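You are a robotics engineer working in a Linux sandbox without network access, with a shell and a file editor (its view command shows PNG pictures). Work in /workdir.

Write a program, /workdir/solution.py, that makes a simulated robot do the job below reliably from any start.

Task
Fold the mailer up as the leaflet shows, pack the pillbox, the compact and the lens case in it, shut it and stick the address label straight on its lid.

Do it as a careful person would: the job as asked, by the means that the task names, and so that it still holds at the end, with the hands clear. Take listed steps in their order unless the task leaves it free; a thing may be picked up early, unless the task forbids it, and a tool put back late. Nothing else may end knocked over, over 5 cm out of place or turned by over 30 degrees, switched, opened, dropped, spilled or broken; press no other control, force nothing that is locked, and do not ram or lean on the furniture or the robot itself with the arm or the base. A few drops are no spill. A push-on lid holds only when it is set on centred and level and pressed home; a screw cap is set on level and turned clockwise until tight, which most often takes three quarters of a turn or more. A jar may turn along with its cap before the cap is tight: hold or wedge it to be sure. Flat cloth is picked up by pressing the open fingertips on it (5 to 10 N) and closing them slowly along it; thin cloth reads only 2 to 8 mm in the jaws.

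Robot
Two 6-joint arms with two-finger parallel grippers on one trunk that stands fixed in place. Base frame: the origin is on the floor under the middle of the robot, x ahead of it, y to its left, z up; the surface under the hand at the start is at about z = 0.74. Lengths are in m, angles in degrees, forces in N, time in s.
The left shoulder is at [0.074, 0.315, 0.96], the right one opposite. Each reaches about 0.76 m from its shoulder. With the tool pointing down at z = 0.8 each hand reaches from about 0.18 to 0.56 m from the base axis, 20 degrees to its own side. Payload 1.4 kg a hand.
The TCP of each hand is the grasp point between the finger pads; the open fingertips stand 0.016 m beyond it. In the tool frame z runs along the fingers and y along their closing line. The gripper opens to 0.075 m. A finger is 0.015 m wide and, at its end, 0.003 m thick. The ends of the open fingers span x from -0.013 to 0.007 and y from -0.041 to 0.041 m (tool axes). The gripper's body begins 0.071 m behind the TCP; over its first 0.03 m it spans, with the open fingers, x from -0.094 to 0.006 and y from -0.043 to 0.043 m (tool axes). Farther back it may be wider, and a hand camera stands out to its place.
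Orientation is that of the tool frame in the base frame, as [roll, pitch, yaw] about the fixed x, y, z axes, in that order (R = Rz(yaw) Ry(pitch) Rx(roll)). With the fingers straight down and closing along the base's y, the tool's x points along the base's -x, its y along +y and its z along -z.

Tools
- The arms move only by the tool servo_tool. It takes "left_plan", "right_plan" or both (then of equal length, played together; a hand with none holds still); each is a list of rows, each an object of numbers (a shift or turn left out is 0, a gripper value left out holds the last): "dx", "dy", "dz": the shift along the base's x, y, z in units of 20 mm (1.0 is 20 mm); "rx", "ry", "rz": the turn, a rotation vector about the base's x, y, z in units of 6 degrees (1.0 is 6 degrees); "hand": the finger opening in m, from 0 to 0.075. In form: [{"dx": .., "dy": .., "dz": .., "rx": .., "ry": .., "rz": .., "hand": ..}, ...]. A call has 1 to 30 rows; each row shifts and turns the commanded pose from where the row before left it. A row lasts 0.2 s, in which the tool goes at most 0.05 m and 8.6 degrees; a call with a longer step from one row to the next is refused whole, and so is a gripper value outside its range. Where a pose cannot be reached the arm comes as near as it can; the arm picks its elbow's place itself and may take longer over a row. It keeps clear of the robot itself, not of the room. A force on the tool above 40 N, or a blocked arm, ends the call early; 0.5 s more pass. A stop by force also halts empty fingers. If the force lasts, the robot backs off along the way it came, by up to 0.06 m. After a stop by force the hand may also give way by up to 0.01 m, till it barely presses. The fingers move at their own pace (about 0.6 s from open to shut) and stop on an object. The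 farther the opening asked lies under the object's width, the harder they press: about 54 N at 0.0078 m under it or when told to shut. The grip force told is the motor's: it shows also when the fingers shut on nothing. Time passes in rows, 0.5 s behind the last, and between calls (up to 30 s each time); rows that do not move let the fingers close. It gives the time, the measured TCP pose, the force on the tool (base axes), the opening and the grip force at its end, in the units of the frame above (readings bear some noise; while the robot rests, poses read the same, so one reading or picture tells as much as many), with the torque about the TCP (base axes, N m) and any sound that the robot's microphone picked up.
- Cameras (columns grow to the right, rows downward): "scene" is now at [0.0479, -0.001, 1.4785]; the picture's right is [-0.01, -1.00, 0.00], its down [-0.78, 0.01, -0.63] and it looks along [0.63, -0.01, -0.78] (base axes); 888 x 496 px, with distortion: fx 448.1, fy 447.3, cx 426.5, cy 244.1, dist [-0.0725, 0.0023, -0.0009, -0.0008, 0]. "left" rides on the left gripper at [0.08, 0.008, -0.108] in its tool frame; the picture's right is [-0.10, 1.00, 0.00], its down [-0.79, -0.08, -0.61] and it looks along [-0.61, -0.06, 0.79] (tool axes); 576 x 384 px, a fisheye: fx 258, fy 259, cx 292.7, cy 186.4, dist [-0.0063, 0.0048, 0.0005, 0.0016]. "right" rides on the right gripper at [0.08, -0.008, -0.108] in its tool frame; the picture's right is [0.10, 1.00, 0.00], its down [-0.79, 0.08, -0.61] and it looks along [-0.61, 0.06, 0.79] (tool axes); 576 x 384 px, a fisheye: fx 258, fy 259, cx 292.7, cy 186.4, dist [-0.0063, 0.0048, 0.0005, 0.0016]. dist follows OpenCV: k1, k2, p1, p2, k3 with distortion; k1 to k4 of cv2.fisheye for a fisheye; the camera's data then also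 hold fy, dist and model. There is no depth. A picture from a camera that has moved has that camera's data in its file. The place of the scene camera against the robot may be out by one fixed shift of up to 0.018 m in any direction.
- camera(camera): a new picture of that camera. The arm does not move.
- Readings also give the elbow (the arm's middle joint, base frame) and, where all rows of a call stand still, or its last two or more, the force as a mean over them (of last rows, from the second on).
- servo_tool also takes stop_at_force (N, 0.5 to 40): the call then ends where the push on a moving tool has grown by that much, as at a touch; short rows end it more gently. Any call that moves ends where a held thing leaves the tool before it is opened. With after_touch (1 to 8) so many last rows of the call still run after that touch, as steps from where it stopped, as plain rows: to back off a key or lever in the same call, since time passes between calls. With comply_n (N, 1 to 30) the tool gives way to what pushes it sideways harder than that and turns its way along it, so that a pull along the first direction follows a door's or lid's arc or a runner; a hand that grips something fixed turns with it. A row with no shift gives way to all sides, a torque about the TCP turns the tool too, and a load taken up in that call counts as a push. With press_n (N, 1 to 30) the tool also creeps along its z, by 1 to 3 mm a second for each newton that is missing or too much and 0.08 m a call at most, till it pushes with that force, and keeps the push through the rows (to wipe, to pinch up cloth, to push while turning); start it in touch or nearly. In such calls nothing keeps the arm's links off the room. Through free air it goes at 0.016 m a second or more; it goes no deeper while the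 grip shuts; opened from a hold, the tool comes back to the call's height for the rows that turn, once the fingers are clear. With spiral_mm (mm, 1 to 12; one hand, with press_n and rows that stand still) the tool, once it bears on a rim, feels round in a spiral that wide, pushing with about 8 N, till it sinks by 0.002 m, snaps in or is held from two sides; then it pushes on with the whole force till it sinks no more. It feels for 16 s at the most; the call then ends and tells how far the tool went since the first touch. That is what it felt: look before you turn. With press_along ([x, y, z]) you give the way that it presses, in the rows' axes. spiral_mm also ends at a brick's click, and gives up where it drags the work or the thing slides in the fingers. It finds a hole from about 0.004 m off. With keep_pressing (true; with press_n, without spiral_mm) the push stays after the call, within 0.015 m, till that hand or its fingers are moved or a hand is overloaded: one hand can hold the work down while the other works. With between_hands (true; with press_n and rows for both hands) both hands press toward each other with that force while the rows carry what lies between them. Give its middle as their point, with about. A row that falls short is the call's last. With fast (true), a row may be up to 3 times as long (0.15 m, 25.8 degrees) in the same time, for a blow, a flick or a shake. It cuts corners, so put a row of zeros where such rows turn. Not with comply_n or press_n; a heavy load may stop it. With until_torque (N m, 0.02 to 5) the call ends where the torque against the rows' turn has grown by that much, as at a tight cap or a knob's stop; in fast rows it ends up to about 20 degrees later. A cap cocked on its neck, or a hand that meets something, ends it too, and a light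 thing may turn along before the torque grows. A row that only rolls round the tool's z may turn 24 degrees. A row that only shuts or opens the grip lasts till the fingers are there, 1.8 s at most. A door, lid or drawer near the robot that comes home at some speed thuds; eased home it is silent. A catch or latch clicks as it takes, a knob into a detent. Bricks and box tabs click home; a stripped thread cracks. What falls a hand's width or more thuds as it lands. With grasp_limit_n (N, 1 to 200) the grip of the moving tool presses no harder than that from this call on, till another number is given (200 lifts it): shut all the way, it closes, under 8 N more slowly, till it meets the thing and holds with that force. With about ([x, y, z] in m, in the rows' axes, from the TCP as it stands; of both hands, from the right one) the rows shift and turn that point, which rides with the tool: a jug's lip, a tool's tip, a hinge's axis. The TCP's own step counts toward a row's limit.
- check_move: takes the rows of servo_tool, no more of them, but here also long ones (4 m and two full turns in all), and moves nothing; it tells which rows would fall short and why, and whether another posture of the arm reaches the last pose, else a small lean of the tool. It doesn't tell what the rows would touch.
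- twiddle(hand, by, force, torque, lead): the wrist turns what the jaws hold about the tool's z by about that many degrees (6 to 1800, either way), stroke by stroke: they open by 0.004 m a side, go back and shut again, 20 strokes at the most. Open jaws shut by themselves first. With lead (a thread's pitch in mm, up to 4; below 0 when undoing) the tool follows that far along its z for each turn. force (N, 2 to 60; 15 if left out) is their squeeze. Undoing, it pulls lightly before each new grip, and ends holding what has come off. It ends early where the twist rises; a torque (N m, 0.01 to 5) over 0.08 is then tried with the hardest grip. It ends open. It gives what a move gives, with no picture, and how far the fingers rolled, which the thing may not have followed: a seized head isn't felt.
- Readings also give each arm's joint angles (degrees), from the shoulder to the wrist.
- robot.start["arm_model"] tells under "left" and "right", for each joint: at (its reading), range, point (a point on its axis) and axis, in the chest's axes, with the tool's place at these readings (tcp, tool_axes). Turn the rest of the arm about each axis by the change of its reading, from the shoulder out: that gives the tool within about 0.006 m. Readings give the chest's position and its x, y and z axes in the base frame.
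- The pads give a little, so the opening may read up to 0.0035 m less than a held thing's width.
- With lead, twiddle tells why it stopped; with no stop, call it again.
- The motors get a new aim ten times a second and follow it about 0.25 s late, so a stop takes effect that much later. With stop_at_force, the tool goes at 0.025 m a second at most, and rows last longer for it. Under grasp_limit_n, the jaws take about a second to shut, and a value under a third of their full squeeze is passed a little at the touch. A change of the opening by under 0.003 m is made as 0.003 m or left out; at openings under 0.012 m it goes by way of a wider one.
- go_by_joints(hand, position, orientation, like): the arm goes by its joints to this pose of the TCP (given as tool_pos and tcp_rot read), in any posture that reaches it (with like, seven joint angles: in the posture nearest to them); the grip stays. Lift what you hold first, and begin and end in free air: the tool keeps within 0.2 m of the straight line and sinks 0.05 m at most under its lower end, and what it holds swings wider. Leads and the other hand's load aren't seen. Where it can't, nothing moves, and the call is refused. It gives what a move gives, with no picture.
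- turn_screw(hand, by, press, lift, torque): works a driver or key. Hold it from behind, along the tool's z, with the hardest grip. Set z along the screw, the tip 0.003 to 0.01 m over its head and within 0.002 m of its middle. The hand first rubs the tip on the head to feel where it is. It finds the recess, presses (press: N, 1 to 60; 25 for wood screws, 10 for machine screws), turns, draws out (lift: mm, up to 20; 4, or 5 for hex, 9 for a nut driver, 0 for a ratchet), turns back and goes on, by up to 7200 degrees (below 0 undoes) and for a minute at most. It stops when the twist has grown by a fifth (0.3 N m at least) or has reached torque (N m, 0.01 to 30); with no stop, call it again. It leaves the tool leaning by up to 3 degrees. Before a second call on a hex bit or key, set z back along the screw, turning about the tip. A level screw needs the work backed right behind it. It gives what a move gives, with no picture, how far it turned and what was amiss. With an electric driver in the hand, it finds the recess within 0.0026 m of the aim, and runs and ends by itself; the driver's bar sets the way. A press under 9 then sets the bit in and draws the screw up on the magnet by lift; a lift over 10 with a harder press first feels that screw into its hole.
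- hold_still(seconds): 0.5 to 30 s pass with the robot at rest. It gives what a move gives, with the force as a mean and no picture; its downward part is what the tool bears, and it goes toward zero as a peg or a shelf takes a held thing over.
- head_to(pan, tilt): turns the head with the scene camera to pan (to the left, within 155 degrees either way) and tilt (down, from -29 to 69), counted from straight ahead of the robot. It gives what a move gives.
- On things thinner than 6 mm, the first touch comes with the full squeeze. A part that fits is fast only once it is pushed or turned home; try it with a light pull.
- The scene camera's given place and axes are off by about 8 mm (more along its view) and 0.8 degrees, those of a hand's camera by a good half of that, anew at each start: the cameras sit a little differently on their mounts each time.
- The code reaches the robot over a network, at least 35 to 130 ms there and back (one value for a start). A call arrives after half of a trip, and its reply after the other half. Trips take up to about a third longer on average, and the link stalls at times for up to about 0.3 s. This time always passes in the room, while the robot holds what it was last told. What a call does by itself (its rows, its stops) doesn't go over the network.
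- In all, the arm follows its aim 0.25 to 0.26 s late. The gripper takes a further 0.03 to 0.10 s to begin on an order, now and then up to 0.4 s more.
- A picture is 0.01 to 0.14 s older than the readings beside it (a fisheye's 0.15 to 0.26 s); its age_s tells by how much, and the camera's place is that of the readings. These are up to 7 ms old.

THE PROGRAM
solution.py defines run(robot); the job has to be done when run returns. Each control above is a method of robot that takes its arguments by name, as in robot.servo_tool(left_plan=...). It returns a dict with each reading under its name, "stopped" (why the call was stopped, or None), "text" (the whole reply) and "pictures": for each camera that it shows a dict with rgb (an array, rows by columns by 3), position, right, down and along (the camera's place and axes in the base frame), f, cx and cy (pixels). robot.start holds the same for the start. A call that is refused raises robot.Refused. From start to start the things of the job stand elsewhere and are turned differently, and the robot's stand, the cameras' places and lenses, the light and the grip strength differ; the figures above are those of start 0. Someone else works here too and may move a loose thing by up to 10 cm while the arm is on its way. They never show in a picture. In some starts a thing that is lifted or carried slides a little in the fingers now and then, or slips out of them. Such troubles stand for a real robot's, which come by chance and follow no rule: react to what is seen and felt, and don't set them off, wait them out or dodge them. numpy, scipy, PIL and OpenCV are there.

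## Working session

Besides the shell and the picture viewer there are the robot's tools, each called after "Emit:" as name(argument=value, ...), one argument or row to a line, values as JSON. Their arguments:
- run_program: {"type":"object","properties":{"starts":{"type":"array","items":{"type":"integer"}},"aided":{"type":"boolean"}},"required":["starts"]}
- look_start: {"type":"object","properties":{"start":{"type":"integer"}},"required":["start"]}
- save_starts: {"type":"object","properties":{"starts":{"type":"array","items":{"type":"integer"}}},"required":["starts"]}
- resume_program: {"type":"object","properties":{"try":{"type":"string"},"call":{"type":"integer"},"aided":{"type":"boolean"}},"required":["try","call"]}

Start 0 reads:
t: 0.0
left_tool_pos: [0.2092, 0.5101, 0.9994]
left_tcp_rot: [179.1, -0.2, -179.2]
left_ft_force: [0.8, -0.5, 0.6]
left_wrist_torque: [0.04, 0.01, 0.01]
left_gripper_width: 0.075
left_grip_force: 0.0
left_joint angles: [-47.1, 2.6, 0.0, 97.6, 79.3, 90.8, -46.3]
left_elbow: [0.0819, 0.323, 1.2241]
right_tool_pos: [0.2939, -0.4013, 0.9518]
right_tcp_rot: [179.4, -2.1, 179.2]
right_ft_force: [0.3, 1.1, -0.2]
right_wrist_torque: [0.0, -0.03, -0.01]
right_gripper_width: 0.075
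right_grip_force: 0.1
right_joint angles: [-20.0, 7.5, 0.0, 103.4, 71.2, 90.1, -19.2]
right_elbow: [0.1109, -0.319, 1.2219]
chest position: [-0.0, 0.0, 0.96]
chest axes: [[1.0, -0.0002, 0.0], [0.0002, 1.0, 0.0], [0.0, 0.0, 1.0]]
head pan, tilt: [-0.6, 51.1]
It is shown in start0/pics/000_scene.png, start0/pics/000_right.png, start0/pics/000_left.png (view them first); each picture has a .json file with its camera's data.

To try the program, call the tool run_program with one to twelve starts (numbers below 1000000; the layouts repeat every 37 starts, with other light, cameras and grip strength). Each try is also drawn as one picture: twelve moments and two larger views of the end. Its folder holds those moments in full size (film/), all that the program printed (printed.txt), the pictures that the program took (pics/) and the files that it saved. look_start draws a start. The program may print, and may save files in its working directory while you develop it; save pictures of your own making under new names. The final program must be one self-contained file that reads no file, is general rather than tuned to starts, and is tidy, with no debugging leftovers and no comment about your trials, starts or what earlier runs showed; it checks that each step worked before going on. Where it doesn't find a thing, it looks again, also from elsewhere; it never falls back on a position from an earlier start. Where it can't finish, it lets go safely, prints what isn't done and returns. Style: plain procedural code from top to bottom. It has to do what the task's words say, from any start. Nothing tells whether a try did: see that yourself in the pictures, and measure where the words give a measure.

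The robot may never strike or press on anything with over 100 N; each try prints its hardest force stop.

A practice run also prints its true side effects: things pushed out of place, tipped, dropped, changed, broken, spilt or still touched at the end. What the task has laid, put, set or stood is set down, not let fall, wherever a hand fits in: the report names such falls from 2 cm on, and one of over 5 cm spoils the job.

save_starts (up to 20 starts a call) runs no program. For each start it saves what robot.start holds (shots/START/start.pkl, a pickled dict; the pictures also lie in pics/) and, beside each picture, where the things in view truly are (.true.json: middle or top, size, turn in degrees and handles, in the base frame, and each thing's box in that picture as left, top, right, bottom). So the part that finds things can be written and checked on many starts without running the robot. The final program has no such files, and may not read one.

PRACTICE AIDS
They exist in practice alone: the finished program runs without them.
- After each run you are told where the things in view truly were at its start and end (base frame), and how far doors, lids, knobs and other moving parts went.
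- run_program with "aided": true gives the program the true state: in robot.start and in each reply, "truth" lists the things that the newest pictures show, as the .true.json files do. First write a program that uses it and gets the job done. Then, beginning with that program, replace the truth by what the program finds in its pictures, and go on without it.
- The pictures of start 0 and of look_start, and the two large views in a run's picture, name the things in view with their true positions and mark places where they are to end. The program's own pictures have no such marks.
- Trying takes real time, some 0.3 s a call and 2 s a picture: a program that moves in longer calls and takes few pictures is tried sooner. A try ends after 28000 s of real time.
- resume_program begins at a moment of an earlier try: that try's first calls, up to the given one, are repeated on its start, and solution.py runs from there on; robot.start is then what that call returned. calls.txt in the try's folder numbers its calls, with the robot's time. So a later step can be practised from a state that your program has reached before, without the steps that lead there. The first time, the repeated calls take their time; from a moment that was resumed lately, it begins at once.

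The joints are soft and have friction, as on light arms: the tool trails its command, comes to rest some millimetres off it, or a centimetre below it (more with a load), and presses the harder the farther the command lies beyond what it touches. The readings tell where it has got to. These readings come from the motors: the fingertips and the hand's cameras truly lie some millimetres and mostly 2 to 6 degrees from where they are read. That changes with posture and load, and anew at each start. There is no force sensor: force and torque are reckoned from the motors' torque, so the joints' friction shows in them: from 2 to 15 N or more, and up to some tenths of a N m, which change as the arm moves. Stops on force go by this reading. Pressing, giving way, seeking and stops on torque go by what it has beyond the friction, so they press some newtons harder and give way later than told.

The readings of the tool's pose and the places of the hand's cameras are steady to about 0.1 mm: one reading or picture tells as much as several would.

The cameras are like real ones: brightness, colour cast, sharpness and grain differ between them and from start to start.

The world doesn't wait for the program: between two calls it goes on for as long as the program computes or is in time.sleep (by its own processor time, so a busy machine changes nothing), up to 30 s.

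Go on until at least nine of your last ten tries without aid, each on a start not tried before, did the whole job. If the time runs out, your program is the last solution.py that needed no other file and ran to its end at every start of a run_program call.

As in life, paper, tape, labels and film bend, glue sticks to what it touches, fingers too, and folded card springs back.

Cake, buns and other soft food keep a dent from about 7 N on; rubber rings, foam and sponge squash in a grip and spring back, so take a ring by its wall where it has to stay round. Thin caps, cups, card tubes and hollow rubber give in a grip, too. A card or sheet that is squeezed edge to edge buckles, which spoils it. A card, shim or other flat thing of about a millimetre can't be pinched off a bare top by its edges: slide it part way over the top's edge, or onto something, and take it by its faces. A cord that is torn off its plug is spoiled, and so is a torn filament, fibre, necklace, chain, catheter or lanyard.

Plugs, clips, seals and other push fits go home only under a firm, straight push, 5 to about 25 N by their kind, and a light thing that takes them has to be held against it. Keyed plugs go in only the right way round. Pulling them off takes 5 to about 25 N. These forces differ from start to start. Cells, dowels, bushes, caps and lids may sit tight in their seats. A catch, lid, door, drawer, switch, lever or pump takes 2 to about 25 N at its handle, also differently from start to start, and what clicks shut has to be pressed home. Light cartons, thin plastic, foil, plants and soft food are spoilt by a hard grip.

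```bash
cd /workdir; ls -laR . | head -50; cat start0/pics/*.json; nproc; free -g; python3 -c "import cv2, numpy, scipy; print(cv2.__version__, numpy.__version__, scipy.__version__)"
```

```text
.:
total 16
drwxr-xr-x  4 agent agent 4096 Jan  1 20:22 .
drwxr-xr-x 22 root  root  4096 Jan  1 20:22 ..
drwxr-xr-x  2 agent agent 4096 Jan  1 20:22 pics
drwxr-xr-x  3 agent agent 4096 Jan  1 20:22 start0

./pics:
total 8
drwxr-xr-x 2 agent agent 4096 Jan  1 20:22 .
drwxr-xr-x 4 agent agent 4096 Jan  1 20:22 ..

./start0:
total 12
drwxr-xr-x 3 agent agent 4096 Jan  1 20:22 .
drwxr-xr-x 4 agent agent 4096 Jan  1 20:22 ..
drwxr-xr-x 2 agent agent 4096 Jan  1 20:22 pics

./start0/pics:
total 1368
drwxr-xr-x 2 agent agent   4096 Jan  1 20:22 .
drwxr-xr-x 3 agent agent   4096 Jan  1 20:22 ..
-rw-r--r-- 1 agent agent    274 Jan  1  1970 000_left.json
-rw-r--r-- 1 agent agent 347122 Jan  1  1970 000_left.png
-rw-r--r-- 1 agent agent    274 Jan  1  1970 000_right.json
-rw-r--r-- 1 agent agent 341403 Jan  1  1970 000_right.png
-rw-r--r-- 1 agent agent    279 Jan  1  1970 000_scene.json
-rw-r--r-- 1 agent agent 685299 Jan  1  1970 000_scene.png
{"position": [0.1293, 0.5153, 1.1082], "right": [0.0837, 0.9964, 0.0161], "down": [0.7903, -0.0762, 0.608], "along": [0.6071, -0.0382, -0.7938], "f": 258.0, "cx": 292.7, "cy": 186.4, "fy": 259.0, "dist": [-0.0063, 0.0048, 0.0005, 0.0016], "model": "fisheye", "age_s": 0.215}{"position": [0.2182, -0.4076, 1.0636], "right": [-0.084, 0.9964, 0.0143], "down": [0.8093, 0.0598, 0.5844], "along": [0.5814, 0.0607, -0.8114], "f": 258.0, "cx": 292.7, "cy": 186.4, "fy": 259.0, "dist": [-0.0063, 0.0048, 0.0005, 0.0016], "model": "fisheye", "age_s": 0.188}{"position": [0.0479, -0.001, 1.4785], "right": [-0.0104, -0.9999, 0.0], "down": [-0.7783, 0.0081, -0.6279],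 "along": [0.6278, -0.0065, -0.7783], "f": 448.1, "cx": 426.5, "cy": 244.1, "fy": 447.3, "dist": [-0.0725, 0.0023, -0.0009, -0.0008, 0], "model": "radial", "age_s": 0.042}2
               total        used        free      shared  buff/cache   available
Mem:               3           0           3           0           0           3
Swap:              0           0           0
4.12.0 2.3.5 1.16.1
```

View /workdir/start0/pics/000_scene.png

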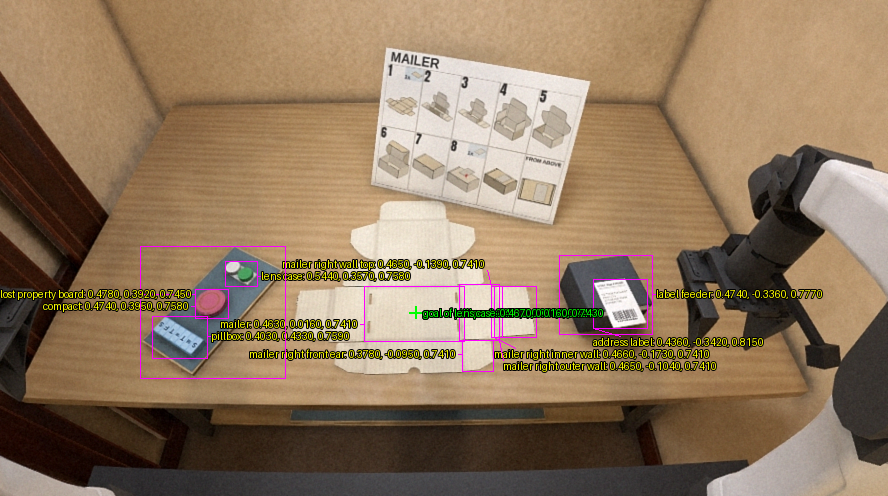

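View /workdir/start0/pics/000_right.png

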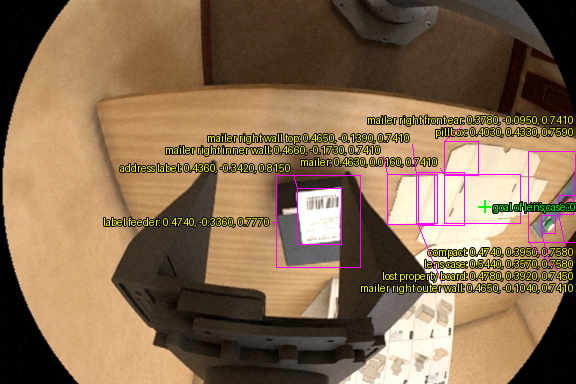

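View /workdir/start0/pics/000_left.png

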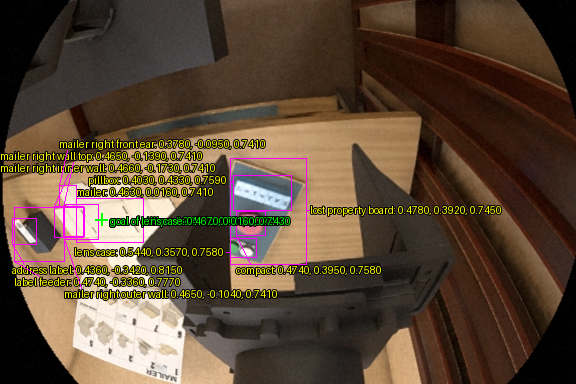

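Emit:
save_starts(
  starts=[0,1,2,3,4,5,6,7,8,9,10,11,12,13,14,15,16,17,18,19],
)

```text
shots/0: start.pkl, pics/000_scene.true.json, pics/000_right.true.json, pics/000_left.true.json
shots/1: start.pkl, pics/000_scene.true.json, pics/000_right.true.json, pics/000_left.true.json
shots/2: start.pkl, pics/000_scene.true.json, pics/000_right.true.json, pics/000_left.true.json
shots/3: start.pkl, pics/000_scene.true.json, pics/000_right.true.json, pics/000_left.true.json
shots/4: start.pkl, pics/000_scene.true.json, pics/000_right.true.json, pics/000_left.true.json
shots/5: start.pkl, pics/000_scene.true.json, pics/000_right.true.json, pics/000_left.true.json
shots/6: start.pkl, pics/000_scene.true.json, pics/000_right.true.json, pics/000_left.true.json
shots/7: start.pkl, pics/000_scene.true.json, pics/000_right.true.json, pics/000_left.true.json
shots/8: start.pkl, pics/000_scene.true.json, pics/000_right.true.json, pics/000_left.true.json
shots/9: start.pkl, pics/000_scene.true.json, pics/000_right.true.json, pics/000_left.true.json
shots/10: start.pkl, pics/000_scene.true.json, pics/000_right.true.json, pics/000_left.true.json
shots/11: start.pkl, pics/000_scene.true.json, pics/000_right.true.json, pics/000_left.true.json
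shots/12: start.pkl, pics/000_scene.true.json, pics/000_right.true.json, pics/000_left.true.json
shots/13: start.pkl, pics/000_scene.true.json, pics/000_right.true.json, pics/000_left.true.json
shots/14: start.pkl, pics/000_scene.true.json, pics/000_right.true.json, pics/000_left.true.json
shots/15: start.pkl, pics/000_scene.true.json, pics/000_right.true.json, pics/000_left.true.json
shots/16: start.pkl, pics/000_scene.true.json, pics/000_right.true.json, pics/000_left.true.json
shots/17: start.pkl, pics/000_scene.true.json, pics/000_right.true.json, pics/000_left.true.json
shots/18: start.pkl, pics/000_scene.true.json, pics/000_right.true.json, pics/000_left.true.json
shots/19: start.pkl, pics/000_scene.true.json, pics/000_right.true.json, pics/000_left.true.json
```

```bash
cd /workdir; ls -R shots/0; cat shots/0/pics/000_scene.true.json; python3 -c "
import pickle
s=pickle.load(open('shots/0/start.pkl','rb'))
for k,v in s.items():
    if k=='pictures':
        for c,p in v.items(): print(c,{kk:(vv.shape if hasattr(vv,'shape') else vv) for kk,vv in p.items()})
    else: print(k,v)
"
```

```text
shots/0:
pics
start.pkl

shots/0/pics:
000_left.json
000_left.png
000_left.true.json
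000_right.json
000_right.png
000_right.true.json
000_scene.json
000_scene.png
000_scene.true.json
{"time_s": 0.0, "things": [{"name": "mailer", "centre": [0.463, 0.016, 0.741], "size": [0.176, 0.113, 0.003], "yaw": -89.0, "tilt": 0, "foot_top_z": [0.74, 0.743], "box": [364, 286, 464, 341]}, {"name": "pillbox", "centre": [0.403, 0.433, 0.759], "size": [0.098, 0.032, 0.018], "yaw": 62.0, "tilt": 0, "foot_top_z": [0.75, 0.768], "box": [152, 316, 207, 358]}, {"name": "mailer inside", "top": [0.467, 0.016, 0.743], "size": [0.132, 0.086], "yaw": -89.0}, {"name": "compact", "centre": [0.474, 0.395, 0.758], "size": [0.056, 0.056, 0.017], "yaw": 62.0, "tilt": 0, "foot_top_z": [0.75, 0.767], "box": [195, 289, 228, 318]}, {"name": "lens case", "centre": [0.544, 0.357, 0.758], "size": [0.062, 0.03, 0.017], "yaw": 62.0, "tilt": 0, "foot_top_z": [0.75, 0.767], "box": [225, 261, 257, 286]}, {"name": "address label", "centre": [0.436, -0.342, 0.815], "size": [0.06, 0.09, 0.0], "yaw": -82.0, "tilt": 0, "foot_top_z": [0.814, 0.816], "box": [593, 279, 647, 328]}, {"name": "label feeder", "centre": [0.474, -0.336, 0.777], "size": [0.12, 0.118, 0.075], "yaw": -82.0, "tilt": 0, "foot_top_z": [0.74, 0.815], "box": [559, 255, 652, 334]}, {"name": "mailer right inner wall", "centre": [0.466, -0.173, 0.741], "handles": [[0.466, -0.197, 0.741]], "moves": "turns", "axis": [-1.0, -0.01, 0.0], "pivot": [0.465, -0.142, 0.741], "now": 0.0, "shut_open": [90.0, 0.0], "box": [494, 286, 536, 337]}, {"name": "mailer right wall top", "centre": [0.465, -0.139, 0.741], "moves": "turns", "axis": [-1.0, -0.01, 0.0], "pivot": [0.465, -0.136, 0.741], "now": 0.0, "shut_open": [90.0, 0.0], "box": [491, 286, 502, 337]}, {"name": "mailer right front ear", "centre": [0.378, -0.095, 0.741], "handles": [[0.382, -0.115, 0.741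]], "moves": "turns", "axis": [-1.0, -0.01, 0.0], "pivot": [0.376, -0.07, 0.741], "now": -0.0, "shut_open": [90.0, 0.0], "box": [462, 340, 493, 371]}, {"name": "lost property board", "centre": [0.478, 0.392, 0.745], "size": [0.13, 0.25, 0.01], "yaw": 62.0, "tilt": 0, "foot_top_z": [0.74, 0.75], "box": [140, 246, 285, 378]}, {"name": "mailer right outer wall", "centre": [0.465, -0.104, 0.741], "moves": "turns", "axis": [-1.0, -0.01, 0.0], "pivot": [0.464, -0.073, 0.741], "now": -0.0, "shut_open": [90.0, 0.0], "box": [459, 284, 499, 340]}]}stopped None
text t: 0.0
left_tool_pos: [0.2092, 0.5101, 0.9994]
left_tcp_rot: [179.1, -0.2, -179.2]
left_ft_force: [0.8, -0.5, 0.6]
left_wrist_torque: [0.04, 0.01, 0.01]
left_gripper_width: 0.075
left_grip_force: 0.0
left_joint angles: [-47.1, 2.6, 0.0, 97.6, 79.3, 90.8, -46.3]
left_elbow: [0.0819, 0.323, 1.2241]
right_tool_pos: [0.2939, -0.4013, 0.9518]
right_tcp_rot: [179.4, -2.1, 179.2]
right_ft_force: [0.3, 1.1, -0.2]
right_wrist_torque: [0.0, -0.03, -0.01]
right_gripper_width: 0.075
right_grip_force: 0.1
right_joint angles: [-20.0, 7.5, 0.0, 103.4, 71.2, 90.1, -19.2]
right_elbow: [0.1109, -0.319, 1.2219]
chest position: [-0.0, 0.0, 0.96]
chest axes: [[1.0, -0.0002, 0.0], [0.0002, 1.0, 0.0], [0.0, 0.0, 1.0]]
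head pan, tilt: [-0.6, 51.1]
t 0.0
left_tool_pos [0.2092, 0.5101, 0.9994]
left_tcp_rot [179.1, -0.2, -179.2]
left_ft_force [0.8, -0.5, 0.6]
left_wrist_torque [0.04, 0.01, 0.01]
left_gripper_width 0.075
left_grip_force 0.0
left_joint angles [-47.1, 2.6, 0.0, 97.6, 79.3, 90.8, -46.3]
left_elbow [0.0819, 0.323, 1.2241]
right_tool_pos [0.2939, -0.4013, 0.9518]
right_tcp_rot [179.4, -2.1, 179.2]
right_ft_force [0.3, 1.1, -0.2]
right_wrist_torque [0.0, -0.03, -0.01]
right_gripper_width 0.075
right_grip_force 0.1
right_joint angles [-20.0, 7.5, 0.0, 103.4, 71.2, 90.1, -19.2]
right_elbow [0.1109, -0.319, 1.2219]
chest position [-0.0, 0.0, 0.96]
chest axes [[1.0, -0.0002, 0.0], [0.0002, 1.0, 0.0], [0.0, 0.0, 1.0]]
head pan, tilt [-0.6, 51.1]
scene {'position': (3,), 'right': (3,), 'down': (3,), 'along': (3,), 'f': 448.1, 'cx': 426.5, 'cy': 244.1, 'fy': 447.3, 'dist': (5,), 'model': 'radial', 'age_s': 0.042, 'rgb': (496, 888, 3)}
right {'position': (3,), 'right': (3,), 'down': (3,), 'along': (3,), 'f': 258.0, 'cx': 292.7, 'cy': 186.4, 'fy': 259.0, 'dist': (4,), 'model': 'fisheye', 'age_s': 0.188, 'rgb': (384, 576, 3)}
left {'position': (3,), 'right': (3,), 'down': (3,), 'along': (3,), 'f': 258.0, 'cx': 292.7, 'cy': 186.4, 'fy': 259.0, 'dist': (4,), 'model': 'fisheye', 'age_s': 0.215, 'rgb': (384, 576, 3)}
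arm_model {'left': {'at': [-47.06, 2.56, 0.0, 97.58, 79.34, 90.78, -46.27], 'range': [[-148.0, 173.0], [-88.0, 118.0], [0.0, 0.0], [2.0, 175.0], [-88.0, 88.0], [2.0, 178.0], [-118.0, 118.0]], 'point': [[0.06, 0.3, -0.0409], [0.0736, 0.3146, 0.0], [0.0736, 0.3146, 0.0], [0.0817, 0.3233, 0.2637], [0.2532, 0.5075, 0.2796], [0.2805, 0.537, 0.206], [0.2535, 0.5086, 0.1704]], 'axis': [[0.0, 0.0, -1.0], [-0.732, 0.6813, 0.0], [0.0, 0.0, 0.0], [-0.732, 0.6813, 0.0], [-0.732, 0.6813, 0.0], [0.6813, 0.732, 0.009], [0.0038, -0.0159, 0.9999]], 'slides': [False, False, False, False, False, False, False], 'tcp': [0.209, 0.5101, 0.0395], 'tool_axes': [[-0.9999, -0.0139, 0.0035], [-0.0138, 0.9998, 0.0159], [-0.0038, 0.0159, -0.9999]]}, 'right': {'at': [-20.01, 7.51, 0.0, 103.42, 71.2, 90.13, -19.25], 'range': [[-148.0, 173.0], [-88.0, 118.0], [0.0, 0.0], [2.0, 175.0], [-88.0, 88.0], [2.0, 178.0], [-118.0, 118.0]], 'point': [[0.06, -0.3, -0.0409], [0.0788, -0.3068, 0.0], [0.0788, -0.3068, 0.0], [0.1112, -0.3186, 0.2617], [0.3464, -0.4043, 0.2302], [0.3809, -0.4168, 0.1548], [0.3425, -0.403, 0.121]], 'axis': [[0.0, 0.0, 1.0], [0.3422, 0.9396, 0.0], [0.0, 0.0, 0.0], [0.3422, 0.9396, 0.0], [0.3422, 0.9396, 0.0], [-0.939, 0.3419, 0.0372], [-0.0357, 0.0107, -0.9993]], 'slides': [False, False, False, False, False, False, False], 'tcp': [0.2939, -0.401, -0.0083], 'tool_axes': [[-0.9993, 0.0131, 0.0359], [0.0134, 0.9999, 0.0102], [-0.0357, 0.0107, -0.9993]]}}
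```

Emit:
save_starts(
  starts=[20,21,22,23,24,25,26,27,28,29,30,31,32,33,34,35,36],
)

```text
shots/20: start.pkl, pics/000_scene.true.json, pics/000_right.true.json, pics/000_left.true.json
shots/21: start.pkl, pics/000_scene.true.json, pics/000_right.true.json, pics/000_left.true.json
shots/22: start.pkl, pics/000_scene.true.json, pics/000_right.true.json, pics/000_left.true.json
shots/23: start.pkl, pics/000_scene.true.json, pics/000_right.true.json, pics/000_left.true.json
shots/24: start.pkl, pics/000_scene.true.json, pics/000_right.true.json, pics/000_left.true.json
shots/25: start.pkl, pics/000_scene.true.json, pics/000_right.true.json, pics/000_left.true.json
shots/26: start.pkl, pics/000_scene.true.json, pics/000_right.true.json, pics/000_left.true.json
shots/27: start.pkl, pics/000_scene.true.json, pics/000_right.true.json, pics/000_left.true.json
shots/28: start.pkl, pics/000_scene.true.json, pics/000_right.true.json, pics/000_left.true.json
shots/29: start.pkl, pics/000_scene.true.json, pics/000_right.true.json, pics/000_left.true.json
shots/30: start.pkl, pics/000_scene.true.json, pics/000_right.true.json, pics/000_left.true.json
shots/31: start.pkl, pics/000_scene.true.json, pics/000_right.true.json, pics/000_left.true.json
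shots/32: start.pkl, pics/000_scene.true.json, pics/000_right.true.json, pics/000_left.true.json
shots/33: start.pkl, pics/000_scene.true.json, pics/000_right.true.json, pics/000_left.true.json
shots/34: start.pkl, pics/000_scene.true.json, pics/000_right.true.json, pics/000_left.true.json
shots/35: start.pkl, pics/000_scene.true.json, pics/000_right.true.json, pics/000_left.true.json
shots/36: start.pkl, pics/000_scene.true.json, pics/000_right.true.json, pics/000_left.true.json
```

```bash
cd /workdir; python3 -c "
import json,pickle,cv2,numpy as np
for s in range(37):
    t=json.load(open(f'shots/{s}/pics/000_scene.true.json'))['things']
    print(s,end=' ')
    for x in t:
        if 'size' in x: print(x['name'][:8]+x['name'][-2:],x.get('centre',x.get('top')),x['size'],x['yaw'],end=' | ')
    print()
ims=[]
for s in range(37):
    d=pickle.load(open(f'shots/{s}/start.pkl','rb'))
    ims.append(d['pictures']['scene']['rgb'][...,::-1])
for k in range(3):
    a=ims[k*12:k*12+12]
    m=np.vstack([np.hstack([cv2.resize(x,(666,372)) for x in a[i*3:i*3+3]]) for i in range(4)])
    cv2.imwrite(f'/tmp/m{k}.png',m)
cv2.imwrite('/tmp/a.png',cv2.resize(ims[0][30:400,270:620],None,fx=4,fy=4,interpolation=cv2.INTER_CUBIC))
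"
```

```text
0 mailerer [0.463, 0.016, 0.741] [0.176, 0.113, 0.003] -89.0 | pillboxox [0.403, 0.433, 0.759] [0.098, 0.032, 0.018] 62.0 | mailer ide [0.467, 0.016, 0.743] [0.132, 0.086] -89.0 | compactct [0.474, 0.395, 0.758] [0.056, 0.056, 0.017] 62.0 | lens casse [0.544, 0.357, 0.758] [0.062, 0.03, 0.017] 62.0 | address el [0.436, -0.342, 0.815] [0.06, 0.09, 0.0] -82.0 | label feer [0.474, -0.336, 0.777] [0.12, 0.118, 0.075] -82.0 | lost prord [0.478, 0.392, 0.745] [0.13, 0.25, 0.01] 62.0 | 
1 mailerer [0.467, -0.1, 0.741] [0.176, 0.113, 0.003] -35.0 | pillboxox [0.566, 0.264, 0.759] [0.098, 0.032, 0.018] -82.0 | mailer ide [0.47, -0.097, 0.743] [0.132, 0.086] -35.0 | compactct [0.486, 0.253, 0.758] [0.056, 0.056, 0.017] -82.0 | lens casse [0.407, 0.241, 0.758] [0.062, 0.03, 0.017] -82.0 | address el [0.466, -0.494, 0.815] [0.06, 0.09, 0.0] -92.0 | lost prord [0.481, 0.252, 0.745] [0.13, 0.25, 0.01] -82.0 | 
2 mailerer [0.443, 0.011, 0.741] [0.176, 0.113, 0.003] -142.0 | pillboxox [0.622, 0.494, 0.759] [0.098, 0.032, 0.018] 12.0 | mailer ide [0.445, 0.008, 0.743] [0.132, 0.086] -142.0 | compactct [0.638, 0.416, 0.758] [0.056, 0.056, 0.017] 12.0 | lens casse [0.654, 0.337, 0.758] [0.062, 0.03, 0.017] 12.0 | address el [0.476, -0.362, 0.815] [0.06, 0.09, 0.0] -75.0 | label feer [0.513, -0.352, 0.777] [0.12, 0.118, 0.075] -75.0 | 
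3 mailerer [0.438, 0.052, 0.741] [0.176, 0.113, 0.003] -97.0 | pillboxox [0.44, 0.349, 0.759] [0.098, 0.032, 0.018] 78.0 | mailer ide [0.442, 0.051, 0.743] [0.132, 0.086] -97.0 | compactct [0.518, 0.333, 0.758] [0.056, 0.056, 0.017] 78.0 | lens casse [0.596, 0.316, 0.758] [0.062, 0.03, 0.017] 78.0 | address el [0.429, -0.335, 0.815] [0.06, 0.09, 0.0] -115.0 | label feer [0.464, -0.35, 0.777] [0.12, 0.118, 0.075] -115.0 | 
4 mailerer [0.459, -0.221, 0.741] [0.176, 0.113, 0.003] -63.0 | pillboxox [0.509, 0.158, 0.759] [0.098, 0.032, 0.018] 139.0 | mailer ide [0.463, -0.219, 0.743] [0.132, 0.086] -63.0 | compactct [0.561, 0.219, 0.758] [0.056, 0.056, 0.017] 139.0 | lens casse [0.614, 0.279, 0.758] [0.062, 0.03, 0.017] 139.0 | address el [0.47, -0.498, 0.815] [0.06, 0.09, 0.0] -108.0 | 
5 mailerer [0.413, -0.009, 0.741] [0.176, 0.113, 0.003] -66.0 | pillboxox [0.539, 0.242, 0.759] [0.098, 0.032, 0.018] -146.0 | mailer ide [0.417, -0.008, 0.743] [0.132, 0.086] -66.0 | compactct [0.494, 0.308, 0.758] [0.056, 0.056, 0.017] -146.0 | lens casse [0.45, 0.375, 0.758] [0.062, 0.03, 0.017] -146.0 | address el [0.376, -0.458, 0.815] [0.06, 0.09, 0.0] -82.0 | 
6 mailerer [0.439, 0.063, 0.741] [0.176, 0.113, 0.003] -96.0 | pillboxox [0.456, 0.541, 0.759] [0.098, 0.032, 0.018] -14.0 | mailer ide [0.443, 0.063, 0.743] [0.132, 0.086] -96.0 | compactct [0.438, 0.464, 0.758] [0.056, 0.056, 0.017] -14.0 | lens casse [0.419, 0.386, 0.758] [0.062, 0.03, 0.017] -14.0 | address el [0.539, -0.284, 0.815] [0.06, 0.09, 0.0] -123.0 | lost prord [0.436, 0.459, 0.745] [0.13, 0.25, 0.01] -14.0 | 
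7 mailerer [0.45, -0.112, 0.741] [0.176, 0.113, 0.003] -117.0 | pillboxox [0.629, 0.223, 0.759] [0.098, 0.032, 0.018] -167.0 | mailer ide [0.454, -0.114, 0.743] [0.132, 0.086] -117.0 | compactct [0.611, 0.301, 0.758] [0.056, 0.056, 0.017] -167.0 | lens casse [0.593, 0.379, 0.758] [0.062, 0.03, 0.017] -167.0 | address el [0.465, -0.418, 0.815] [0.06, 0.09, 0.0] -115.0 | 
8 mailerer [0.451, 0.025, 0.741] [0.176, 0.113, 0.003] -104.0 | pillboxox [0.613, 0.478, 0.759] [0.098, 0.032, 0.018] 16.0 | mailer ide [0.455, 0.024, 0.743] [0.132, 0.086] -104.0 | compactct [0.635, 0.401, 0.758] [0.056, 0.056, 0.017] 16.0 | lens casse [0.657, 0.324, 0.758] [0.062, 0.03, 0.017] 16.0 | address el [0.535, -0.304, 0.815] [0.06, 0.09, 0.0] -102.0 | 
9 mailerer [0.4, -0.105, 0.741] [0.176, 0.113, 0.003] -96.0 | pillboxox [0.618, 0.364, 0.759] [0.098, 0.032, 0.018] -34.0 | mailer ide [0.404, -0.106, 0.743] [0.132, 0.086] -96.0 | compactct [0.574, 0.298, 0.758] [0.056, 0.056, 0.017] -34.0 | lens casse [0.529, 0.231, 0.758] [0.062, 0.03, 0.017] -34.0 | address el [0.395, -0.475, 0.815] [0.06, 0.09, 0.0] -82.0 | 
10 mailerer [0.463, -0.09, 0.741] [0.176, 0.113, 0.003] -149.0 | pillboxox [0.598, 0.348, 0.759] [0.098, 0.032, 0.018] -10.0 | mailer ide [0.465, -0.093, 0.743] [0.132, 0.086] -149.0 | compactct [0.584, 0.27, 0.758] [0.056, 0.056, 0.017] -10.0 | lens casse [0.569, 0.191, 0.758] [0.062, 0.03, 0.017] -10.0 | address el [0.423, -0.521, 0.815] [0.06, 0.09, 0.0] -98.0 | 
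11 mailerer [0.475, -0.061, 0.741] [0.176, 0.113, 0.003] -106.0 | pillboxox [0.504, 0.367, 0.759] [0.098, 0.032, 0.018] 117.0 | mailer ide [0.479, -0.062, 0.743] [0.132, 0.086] -106.0 | compactct [0.575, 0.403, 0.758] [0.056, 0.056, 0.017] 117.0 | lens casse [0.646, 0.44, 0.758] [0.062, 0.03, 0.017] 117.0 | address el [0.546, -0.36, 0.815] [0.06, 0.09, 0.0] -78.0 | label feer [0.583, -0.352, 0.777] [0.12, 0.118, 0.075] -78.0 | lost prord [0.579, 0.405, 0.745] [0.13, 0.25, 0.01] 117.0 | 
12 mailerer [0.417, -0.044, 0.741] [0.176, 0.113, 0.003] -30.0 | pillboxox [0.483, 0.462, 0.759] [0.098, 0.032, 0.018] 7.0 | mailer ide [0.419, -0.041, 0.743] [0.132, 0.086] -30.0 | compactct [0.493, 0.383, 0.758] [0.056, 0.056, 0.017] 7.0 | lens casse [0.503, 0.304, 0.758] [0.062, 0.03, 0.017] 7.0 | address el [0.471, -0.375, 0.815] [0.06, 0.09, 0.0] -93.0 | label feer [0.509, -0.377, 0.777] [0.12, 0.118, 0.075] -93.0 | lost prord [0.494, 0.378, 0.745] [0.13, 0.25, 0.01] 7.0 | 
13 mailerer [0.473, 0.079, 0.741] [0.176, 0.113, 0.003] -87.0 | pillboxox [0.57, 0.447, 0.759] [0.098, 0.032, 0.018] -88.0 | mailer ide [0.477, 0.079, 0.743] [0.132, 0.086] -87.0 | compactct [0.49, 0.444, 0.758] [0.056, 0.056, 0.017] -88.0 | lens casse [0.41, 0.44, 0.758] [0.062, 0.03, 0.017] -88.0 | address el [0.503, -0.288, 0.815] [0.06, 0.09, 0.0] -89.0 | label feer [0.541, -0.287, 0.777] [0.12, 0.118, 0.075] -89.0 | lost prord [0.485, 0.444, 0.745] [0.13, 0.25, 0.01] -88.0 | 
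14 mailerer [0.374, 0.048, 0.741] [0.176, 0.113, 0.003] -74.0 | pillboxox [0.592, 0.427, 0.759] [0.098, 0.032, 0.018] -45.0 | mailer ide [0.377, 0.049, 0.743] [0.132, 0.086] -74.0 | compactct [0.535, 0.37, 0.758] [0.056, 0.056, 0.017] -45.0 | lens casse [0.478, 0.313, 0.758] [0.062, 0.03, 0.017] -45.0 | address el [0.403, -0.327, 0.815] [0.06, 0.09, 0.0] -97.0 | 
15 mailerer [0.401, -0.04, 0.741] [0.176, 0.113, 0.003] -101.0 | pillboxox [0.597, 0.447, 0.759] [0.098, 0.032, 0.018] -23.0 | mailer ide [0.405, -0.041, 0.743] [0.132, 0.086] -101.0 | compactct [0.566, 0.374, 0.758] [0.056, 0.056, 0.017] -23.0 | lens casse [0.534, 0.3, 0.758] [0.062, 0.03, 0.017] -23.0 | address el [0.457, -0.383, 0.815] [0.06, 0.09, 0.0] -121.0 | label feer [0.489, -0.403, 0.777] [0.12, 0.118, 0.075] -121.0 | lost prord [0.564, 0.369, 0.745] [0.13, 0.25, 0.01] -23.0 | 
16 mailerer [0.443, -0.115, 0.741] [0.176, 0.113, 0.003] -58.0 | pillboxox [0.378, 0.349, 0.759] [0.098, 0.032, 0.018] 60.0 | mailer ide [0.446, -0.112, 0.743] [0.132, 0.086] -58.0 | compactct [0.447, 0.309, 0.758] [0.056, 0.056, 0.017] 60.0 | lens casse [0.516, 0.269, 0.758] [0.062, 0.03, 0.017] 60.0 | address el [0.384, -0.437, 0.815] [0.06, 0.09, 0.0] -117.0 | lost prord [0.451, 0.306, 0.745] [0.13, 0.25, 0.01] 60.0 | 
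17 mailerer [0.438, 0.067, 0.741] [0.176, 0.113, 0.003] -94.0 | pillboxox [0.68, 0.264, 0.759] [0.098, 0.032, 0.018] -148.0 | mailer ide [0.442, 0.067, 0.743] [0.132, 0.086] -94.0 | lens casse [0.595, 0.4, 0.758] [0.062, 0.03, 0.017] -148.0 | address el [0.494, -0.39, 0.815] [0.06, 0.09, 0.0] -67.0 | 
18 mailerer [0.42, 0.048, 0.741] [0.176, 0.113, 0.003] -76.0 | pillboxox [0.559, 0.33, 0.759] [0.098, 0.032, 0.018] -105.0 | mailer ide [0.424, 0.049, 0.743] [0.132, 0.086] -76.0 | compactct [0.482, 0.351, 0.758] [0.056, 0.056, 0.017] -105.0 | lens casse [0.405, 0.372, 0.758] [0.062, 0.03, 0.017] -105.0 | address el [0.475, -0.373, 0.815] [0.06, 0.09, 0.0] -87.0 | 
19 mailerer [0.393, -0.105, 0.741] [0.176, 0.113, 0.003] -106.0 | pillboxox [0.594, 0.358, 0.759] [0.098, 0.032, 0.018] -45.0 | mailer ide [0.397, -0.106, 0.743] [0.132, 0.086] -106.0 | compactct [0.538, 0.301, 0.758] [0.056, 0.056, 0.017] -45.0 | lens casse [0.482, 0.244, 0.758] [0.062, 0.03, 0.017] -45.0 | address el [0.367, -0.476, 0.815] [0.06, 0.09, 0.0] -68.0 | 
20 mailerer [0.412, -0.087, 0.741] [0.176, 0.113, 0.003] -113.0 | pillboxox [0.512, 0.292, 0.759] [0.098, 0.032, 0.018] 29.0 | mailer ide [0.416, -0.089, 0.743] [0.132, 0.086] -113.0 | compactct [0.551, 0.222, 0.758] [0.056, 0.056, 0.017] 29.0 | lens casse [0.59, 0.152, 0.758] [0.062, 0.03, 0.017] 29.0 | address el [0.385, -0.491, 0.815] [0.06, 0.09, 0.0] -109.0 | 
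21 mailerer [0.372, 0.006, 0.741] [0.176, 0.113, 0.003] -105.0 | pillboxox [0.612, 0.245, 0.759] [0.098, 0.032, 0.018] -123.0 | mailer ide [0.375, 0.005, 0.743] [0.132, 0.086] -105.0 | compactct [0.544, 0.288, 0.758] [0.056, 0.056, 0.017] -123.0 | lens casse [0.477, 0.332, 0.758] [0.062, 0.03, 0.017] -123.0 | address el [0.342, -0.439, 0.815] [0.06, 0.09, 0.0] -83.0 | label feer [0.379, -0.434, 0.777] [0.12, 0.118, 0.075] -83.0 | lost prord [0.54, 0.291, 0.745] [0.13, 0.25, 0.01] -123.0 | 
22 mailerer [0.366, 0.001, 0.741] [0.176, 0.113, 0.003] -86.0 | pillboxox [0.484, 0.271, 0.759] [0.098, 0.032, 0.018] 175.0 | mailer ide [0.37, 0.001, 0.743] [0.132, 0.086] -86.0 | compactct [0.492, 0.351, 0.758] [0.056, 0.056, 0.017] 175.0 | lens casse [0.499, 0.431, 0.758] [0.062, 0.03, 0.017] 175.0 | address el [0.343, -0.358, 0.815] [0.06, 0.09, 0.0] -100.0 | 
23 mailerer [0.381, 0.038, 0.741] [0.176, 0.113, 0.003] -76.0 | pillboxox [0.558, 0.475, 0.759] [0.098, 0.032, 0.018] -26.0 | mailer ide [0.385, 0.039, 0.743] [0.132, 0.086] -76.0 | compactct [0.522, 0.403, 0.758] [0.056, 0.056, 0.017] -26.0 | lens casse [0.487, 0.332, 0.758] [0.062, 0.03, 0.017] -26.0 | address el [0.348, -0.372, 0.815] [0.06, 0.09, 0.0] -76.0 | label feer [0.384, -0.363, 0.777] [0.12, 0.118, 0.075] -76.0 | lost prord [0.52, 0.399, 0.745] [0.13, 0.25, 0.01] -26.0 | 
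24 mailerer [0.338, -0.035, 0.741] [0.176, 0.113, 0.003] -71.0 | pillboxox [0.453, 0.224, 0.759] [0.098, 0.032, 0.018] 118.0 | mailer ide [0.342, -0.033, 0.743] [0.132, 0.086] -71.0 | compactct [0.524, 0.261, 0.758] [0.056, 0.056, 0.017] 118.0 | lens casse [0.594, 0.299, 0.758] [0.062, 0.03, 0.017] 118.0 | address el [0.337, -0.492, 0.815] [0.06, 0.09, 0.0] -73.0 | lost prord [0.528, 0.264, 0.745] [0.13, 0.25, 0.01] 118.0 | 
25 mailerer [0.398, -0.077, 0.741] [0.176, 0.113, 0.003] -75.0 | pillboxox [0.363, 0.257, 0.759] [0.098, 0.032, 0.018] 101.0 | mailer ide [0.401, -0.076, 0.743] [0.132, 0.086] -75.0 | compactct [0.442, 0.272, 0.758] [0.056, 0.056, 0.017] 101.0 | lens casse [0.52, 0.287, 0.758] [0.062, 0.03, 0.017] 101.0 | address el [0.413, -0.452, 0.815] [0.06, 0.09, 0.0] -81.0 | 
26 mailerer [0.43, 0.071, 0.741] [0.176, 0.113, 0.003] -126.0 | pillboxox [0.371, 0.472, 0.759] [0.098, 0.032, 0.018] 72.0 | mailer ide [0.433, 0.068, 0.743] [0.132, 0.086] -126.0 | compactct [0.447, 0.447, 0.758] [0.056, 0.056, 0.017] 72.0 | lens casse [0.524, 0.423, 0.758] [0.062, 0.03, 0.017] 72.0 | address el [0.488, -0.301, 0.815] [0.06, 0.09, 0.0] -100.0 | label feer [0.525, -0.307, 0.777] [0.12, 0.118, 0.075] -100.0 | lost prord [0.452, 0.446, 0.745] [0.13, 0.25, 0.01] 72.0 | 
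27 mailerer [0.439, 0.109, 0.741] [0.176, 0.113, 0.003] -76.0 | pillboxox [0.543, 0.363, 0.759] [0.098, 0.032, 0.018] 81.0 | mailer ide [0.443, 0.109, 0.743] [0.132, 0.086] -76.0 | compactct [0.622, 0.35, 0.758] [0.056, 0.056, 0.017] 81.0 | lens casse [0.701, 0.337, 0.758] [0.062, 0.03, 0.017] 81.0 | address el [0.558, -0.338, 0.815] [0.06, 0.09, 0.0] -119.0 | 
28 mailerer [0.361, 0.041, 0.741] [0.176, 0.113, 0.003] -131.0 | pillboxox [0.457, 0.363, 0.759] [0.098, 0.032, 0.018] -103.0 | mailer ide [0.364, 0.038, 0.743] [0.132, 0.086] -131.0 | compactct [0.379, 0.381, 0.758] [0.056, 0.056, 0.017] -103.0 | lens casse [0.301, 0.399, 0.758] [0.062, 0.03, 0.017] -103.0 | address el [0.357, -0.364, 0.815] [0.06, 0.09, 0.0] -61.0 | lost prord [0.374, 0.382, 0.745] [0.13, 0.25, 0.01] -103.0 | 
29 mailerer [0.418, -0.019, 0.741] [0.176, 0.113, 0.003] -89.0 | pillboxox [0.604, 0.323, 0.759] [0.098, 0.032, 0.018] -154.0 | mailer ide [0.422, -0.019, 0.743] [0.132, 0.086] -89.0 | compactct [0.57, 0.395, 0.758] [0.056, 0.056, 0.017] -154.0 | lens casse [0.535, 0.467, 0.758] [0.062, 0.03, 0.017] -154.0 | address el [0.401, -0.331, 0.815] [0.06, 0.09, 0.0] -109.0 | label feer [0.437, -0.344, 0.777] [0.12, 0.118, 0.075] -109.0 | 
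30 mailerer [0.437, 0.011, 0.741] [0.176, 0.113, 0.003] -103.0 | pillboxox [0.65, 0.249, 0.759] [0.098, 0.032, 0.018] -167.0 | mailer ide [0.441, 0.01, 0.743] [0.132, 0.086] -103.0 | compactct [0.632, 0.327, 0.758] [0.056, 0.056, 0.017] -167.0 | lens casse [0.613, 0.405, 0.758] [0.062, 0.03, 0.017] -167.0 | address el [0.429, -0.353, 0.815] [0.06, 0.09, 0.0] -90.0 | 
31 mailerer [0.465, 0.058, 0.741] [0.176, 0.113, 0.003] -97.0 | pillboxox [0.518, 0.384, 0.759] [0.098, 0.032, 0.018] -143.0 | mailer ide [0.469, 0.057, 0.743] [0.132, 0.086] -97.0 | compactct [0.469, 0.448, 0.758] [0.056, 0.056, 0.017] -143.0 | lens casse [0.421, 0.512, 0.758] [0.062, 0.03, 0.017] -143.0 | address el [0.428, -0.319, 0.815] [0.06, 0.09, 0.0] -108.0 | label feer [0.464, -0.33, 0.777] [0.12, 0.118, 0.075] -108.0 | lost prord [0.466, 0.452, 0.745] [0.13, 0.25, 0.01] -143.0 | 
32 mailerer [0.454, -0.112, 0.741] [0.176, 0.113, 0.003] -63.0 | pillboxox [0.626, 0.339, 0.759] [0.098, 0.032, 0.018] -75.0 | mailer ide [0.458, -0.11, 0.743] [0.132, 0.086] -63.0 | compactct [0.549, 0.318, 0.758] [0.056, 0.056, 0.017] -75.0 | lens casse [0.472, 0.298, 0.758] [0.062, 0.03, 0.017] -75.0 | address el [0.44, -0.454, 0.815] [0.06, 0.09, 0.0] -98.0 | label feer [0.477, -0.46, 0.777] [0.12, 0.118, 0.075] -98.0 | lost prord [0.544, 0.317, 0.745] [0.13, 0.25, 0.01] -75.0 | 
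33 mailerer [0.439, 0.04, 0.741] [0.176, 0.113, 0.003] -73.0 | pillboxox [0.448, 0.436, 0.759] [0.098, 0.032, 0.018] 113.0 | mailer ide [0.443, 0.042, 0.743] [0.132, 0.086] -73.0 | compactct [0.521, 0.467, 0.758] [0.056, 0.056, 0.017] 113.0 | lens casse [0.595, 0.498, 0.758] [0.062, 0.03, 0.017] 113.0 | address el [0.438, -0.31, 0.815] [0.06, 0.09, 0.0] -128.0 | label feer [0.468, -0.334, 0.777] [0.12, 0.118, 0.075] -128.0 | lost prord [0.526, 0.469, 0.745] [0.13, 0.25, 0.01] 113.0 | 
34 mailerer [0.459, -0.034, 0.741] [0.176, 0.113, 0.003] -92.0 | pillboxox [0.486, 0.388, 0.759] [0.098, 0.032, 0.018] 66.0 | mailer ide [0.463, -0.034, 0.743] [0.132, 0.086] -92.0 | compactct [0.559, 0.355, 0.758] [0.056, 0.056, 0.017] 66.0 | lens casse [0.632, 0.322, 0.758] [0.062, 0.03, 0.017] 66.0 | address el [0.444, -0.398, 0.815] [0.06, 0.09, 0.0] -123.0 | label feer [0.476, -0.418, 0.777] [0.12, 0.118, 0.075] -123.0 | lost prord [0.564, 0.353, 0.745] [0.13, 0.25, 0.01] 66.0 | 
35 mailerer [0.513, 0.028, 0.741] [0.176, 0.113, 0.003] -154.0 | pillboxox [0.492, 0.338, 0.759] [0.098, 0.032, 0.018] -161.0 | mailer ide [0.515, 0.024, 0.743] [0.132, 0.086] -154.0 | compactct [0.466, 0.413, 0.758] [0.056, 0.056, 0.017] -161.0 | lens casse [0.44, 0.489, 0.758] [0.062, 0.03, 0.017] -161.0 | address el [0.45, -0.366, 0.815] [0.06, 0.09, 0.0] -76.0 | label feer [0.487, -0.356, 0.777] [0.12, 0.118, 0.075] -76.0 | lost prord [0.465, 0.418, 0.745] [0.13, 0.25, 0.01] -161.0 | 
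36 mailerer [0.459, 0.001, 0.741] [0.176, 0.113, 0.003] -35.0 | pillboxox [0.491, 0.332, 0.759] [0.098, 0.032, 0.018] 90.0 | mailer ide [0.461, 0.004, 0.743] [0.132, 0.086] -35.0 | compactct [0.571, 0.332, 0.758] [0.056, 0.056, 0.017] 90.0 | lens casse [0.651, 0.332, 0.758] [0.062, 0.03, 0.017] 90.0 | address el [0.431, -0.405, 0.815] [0.06, 0.09, 0.0] -112.0 | 
```

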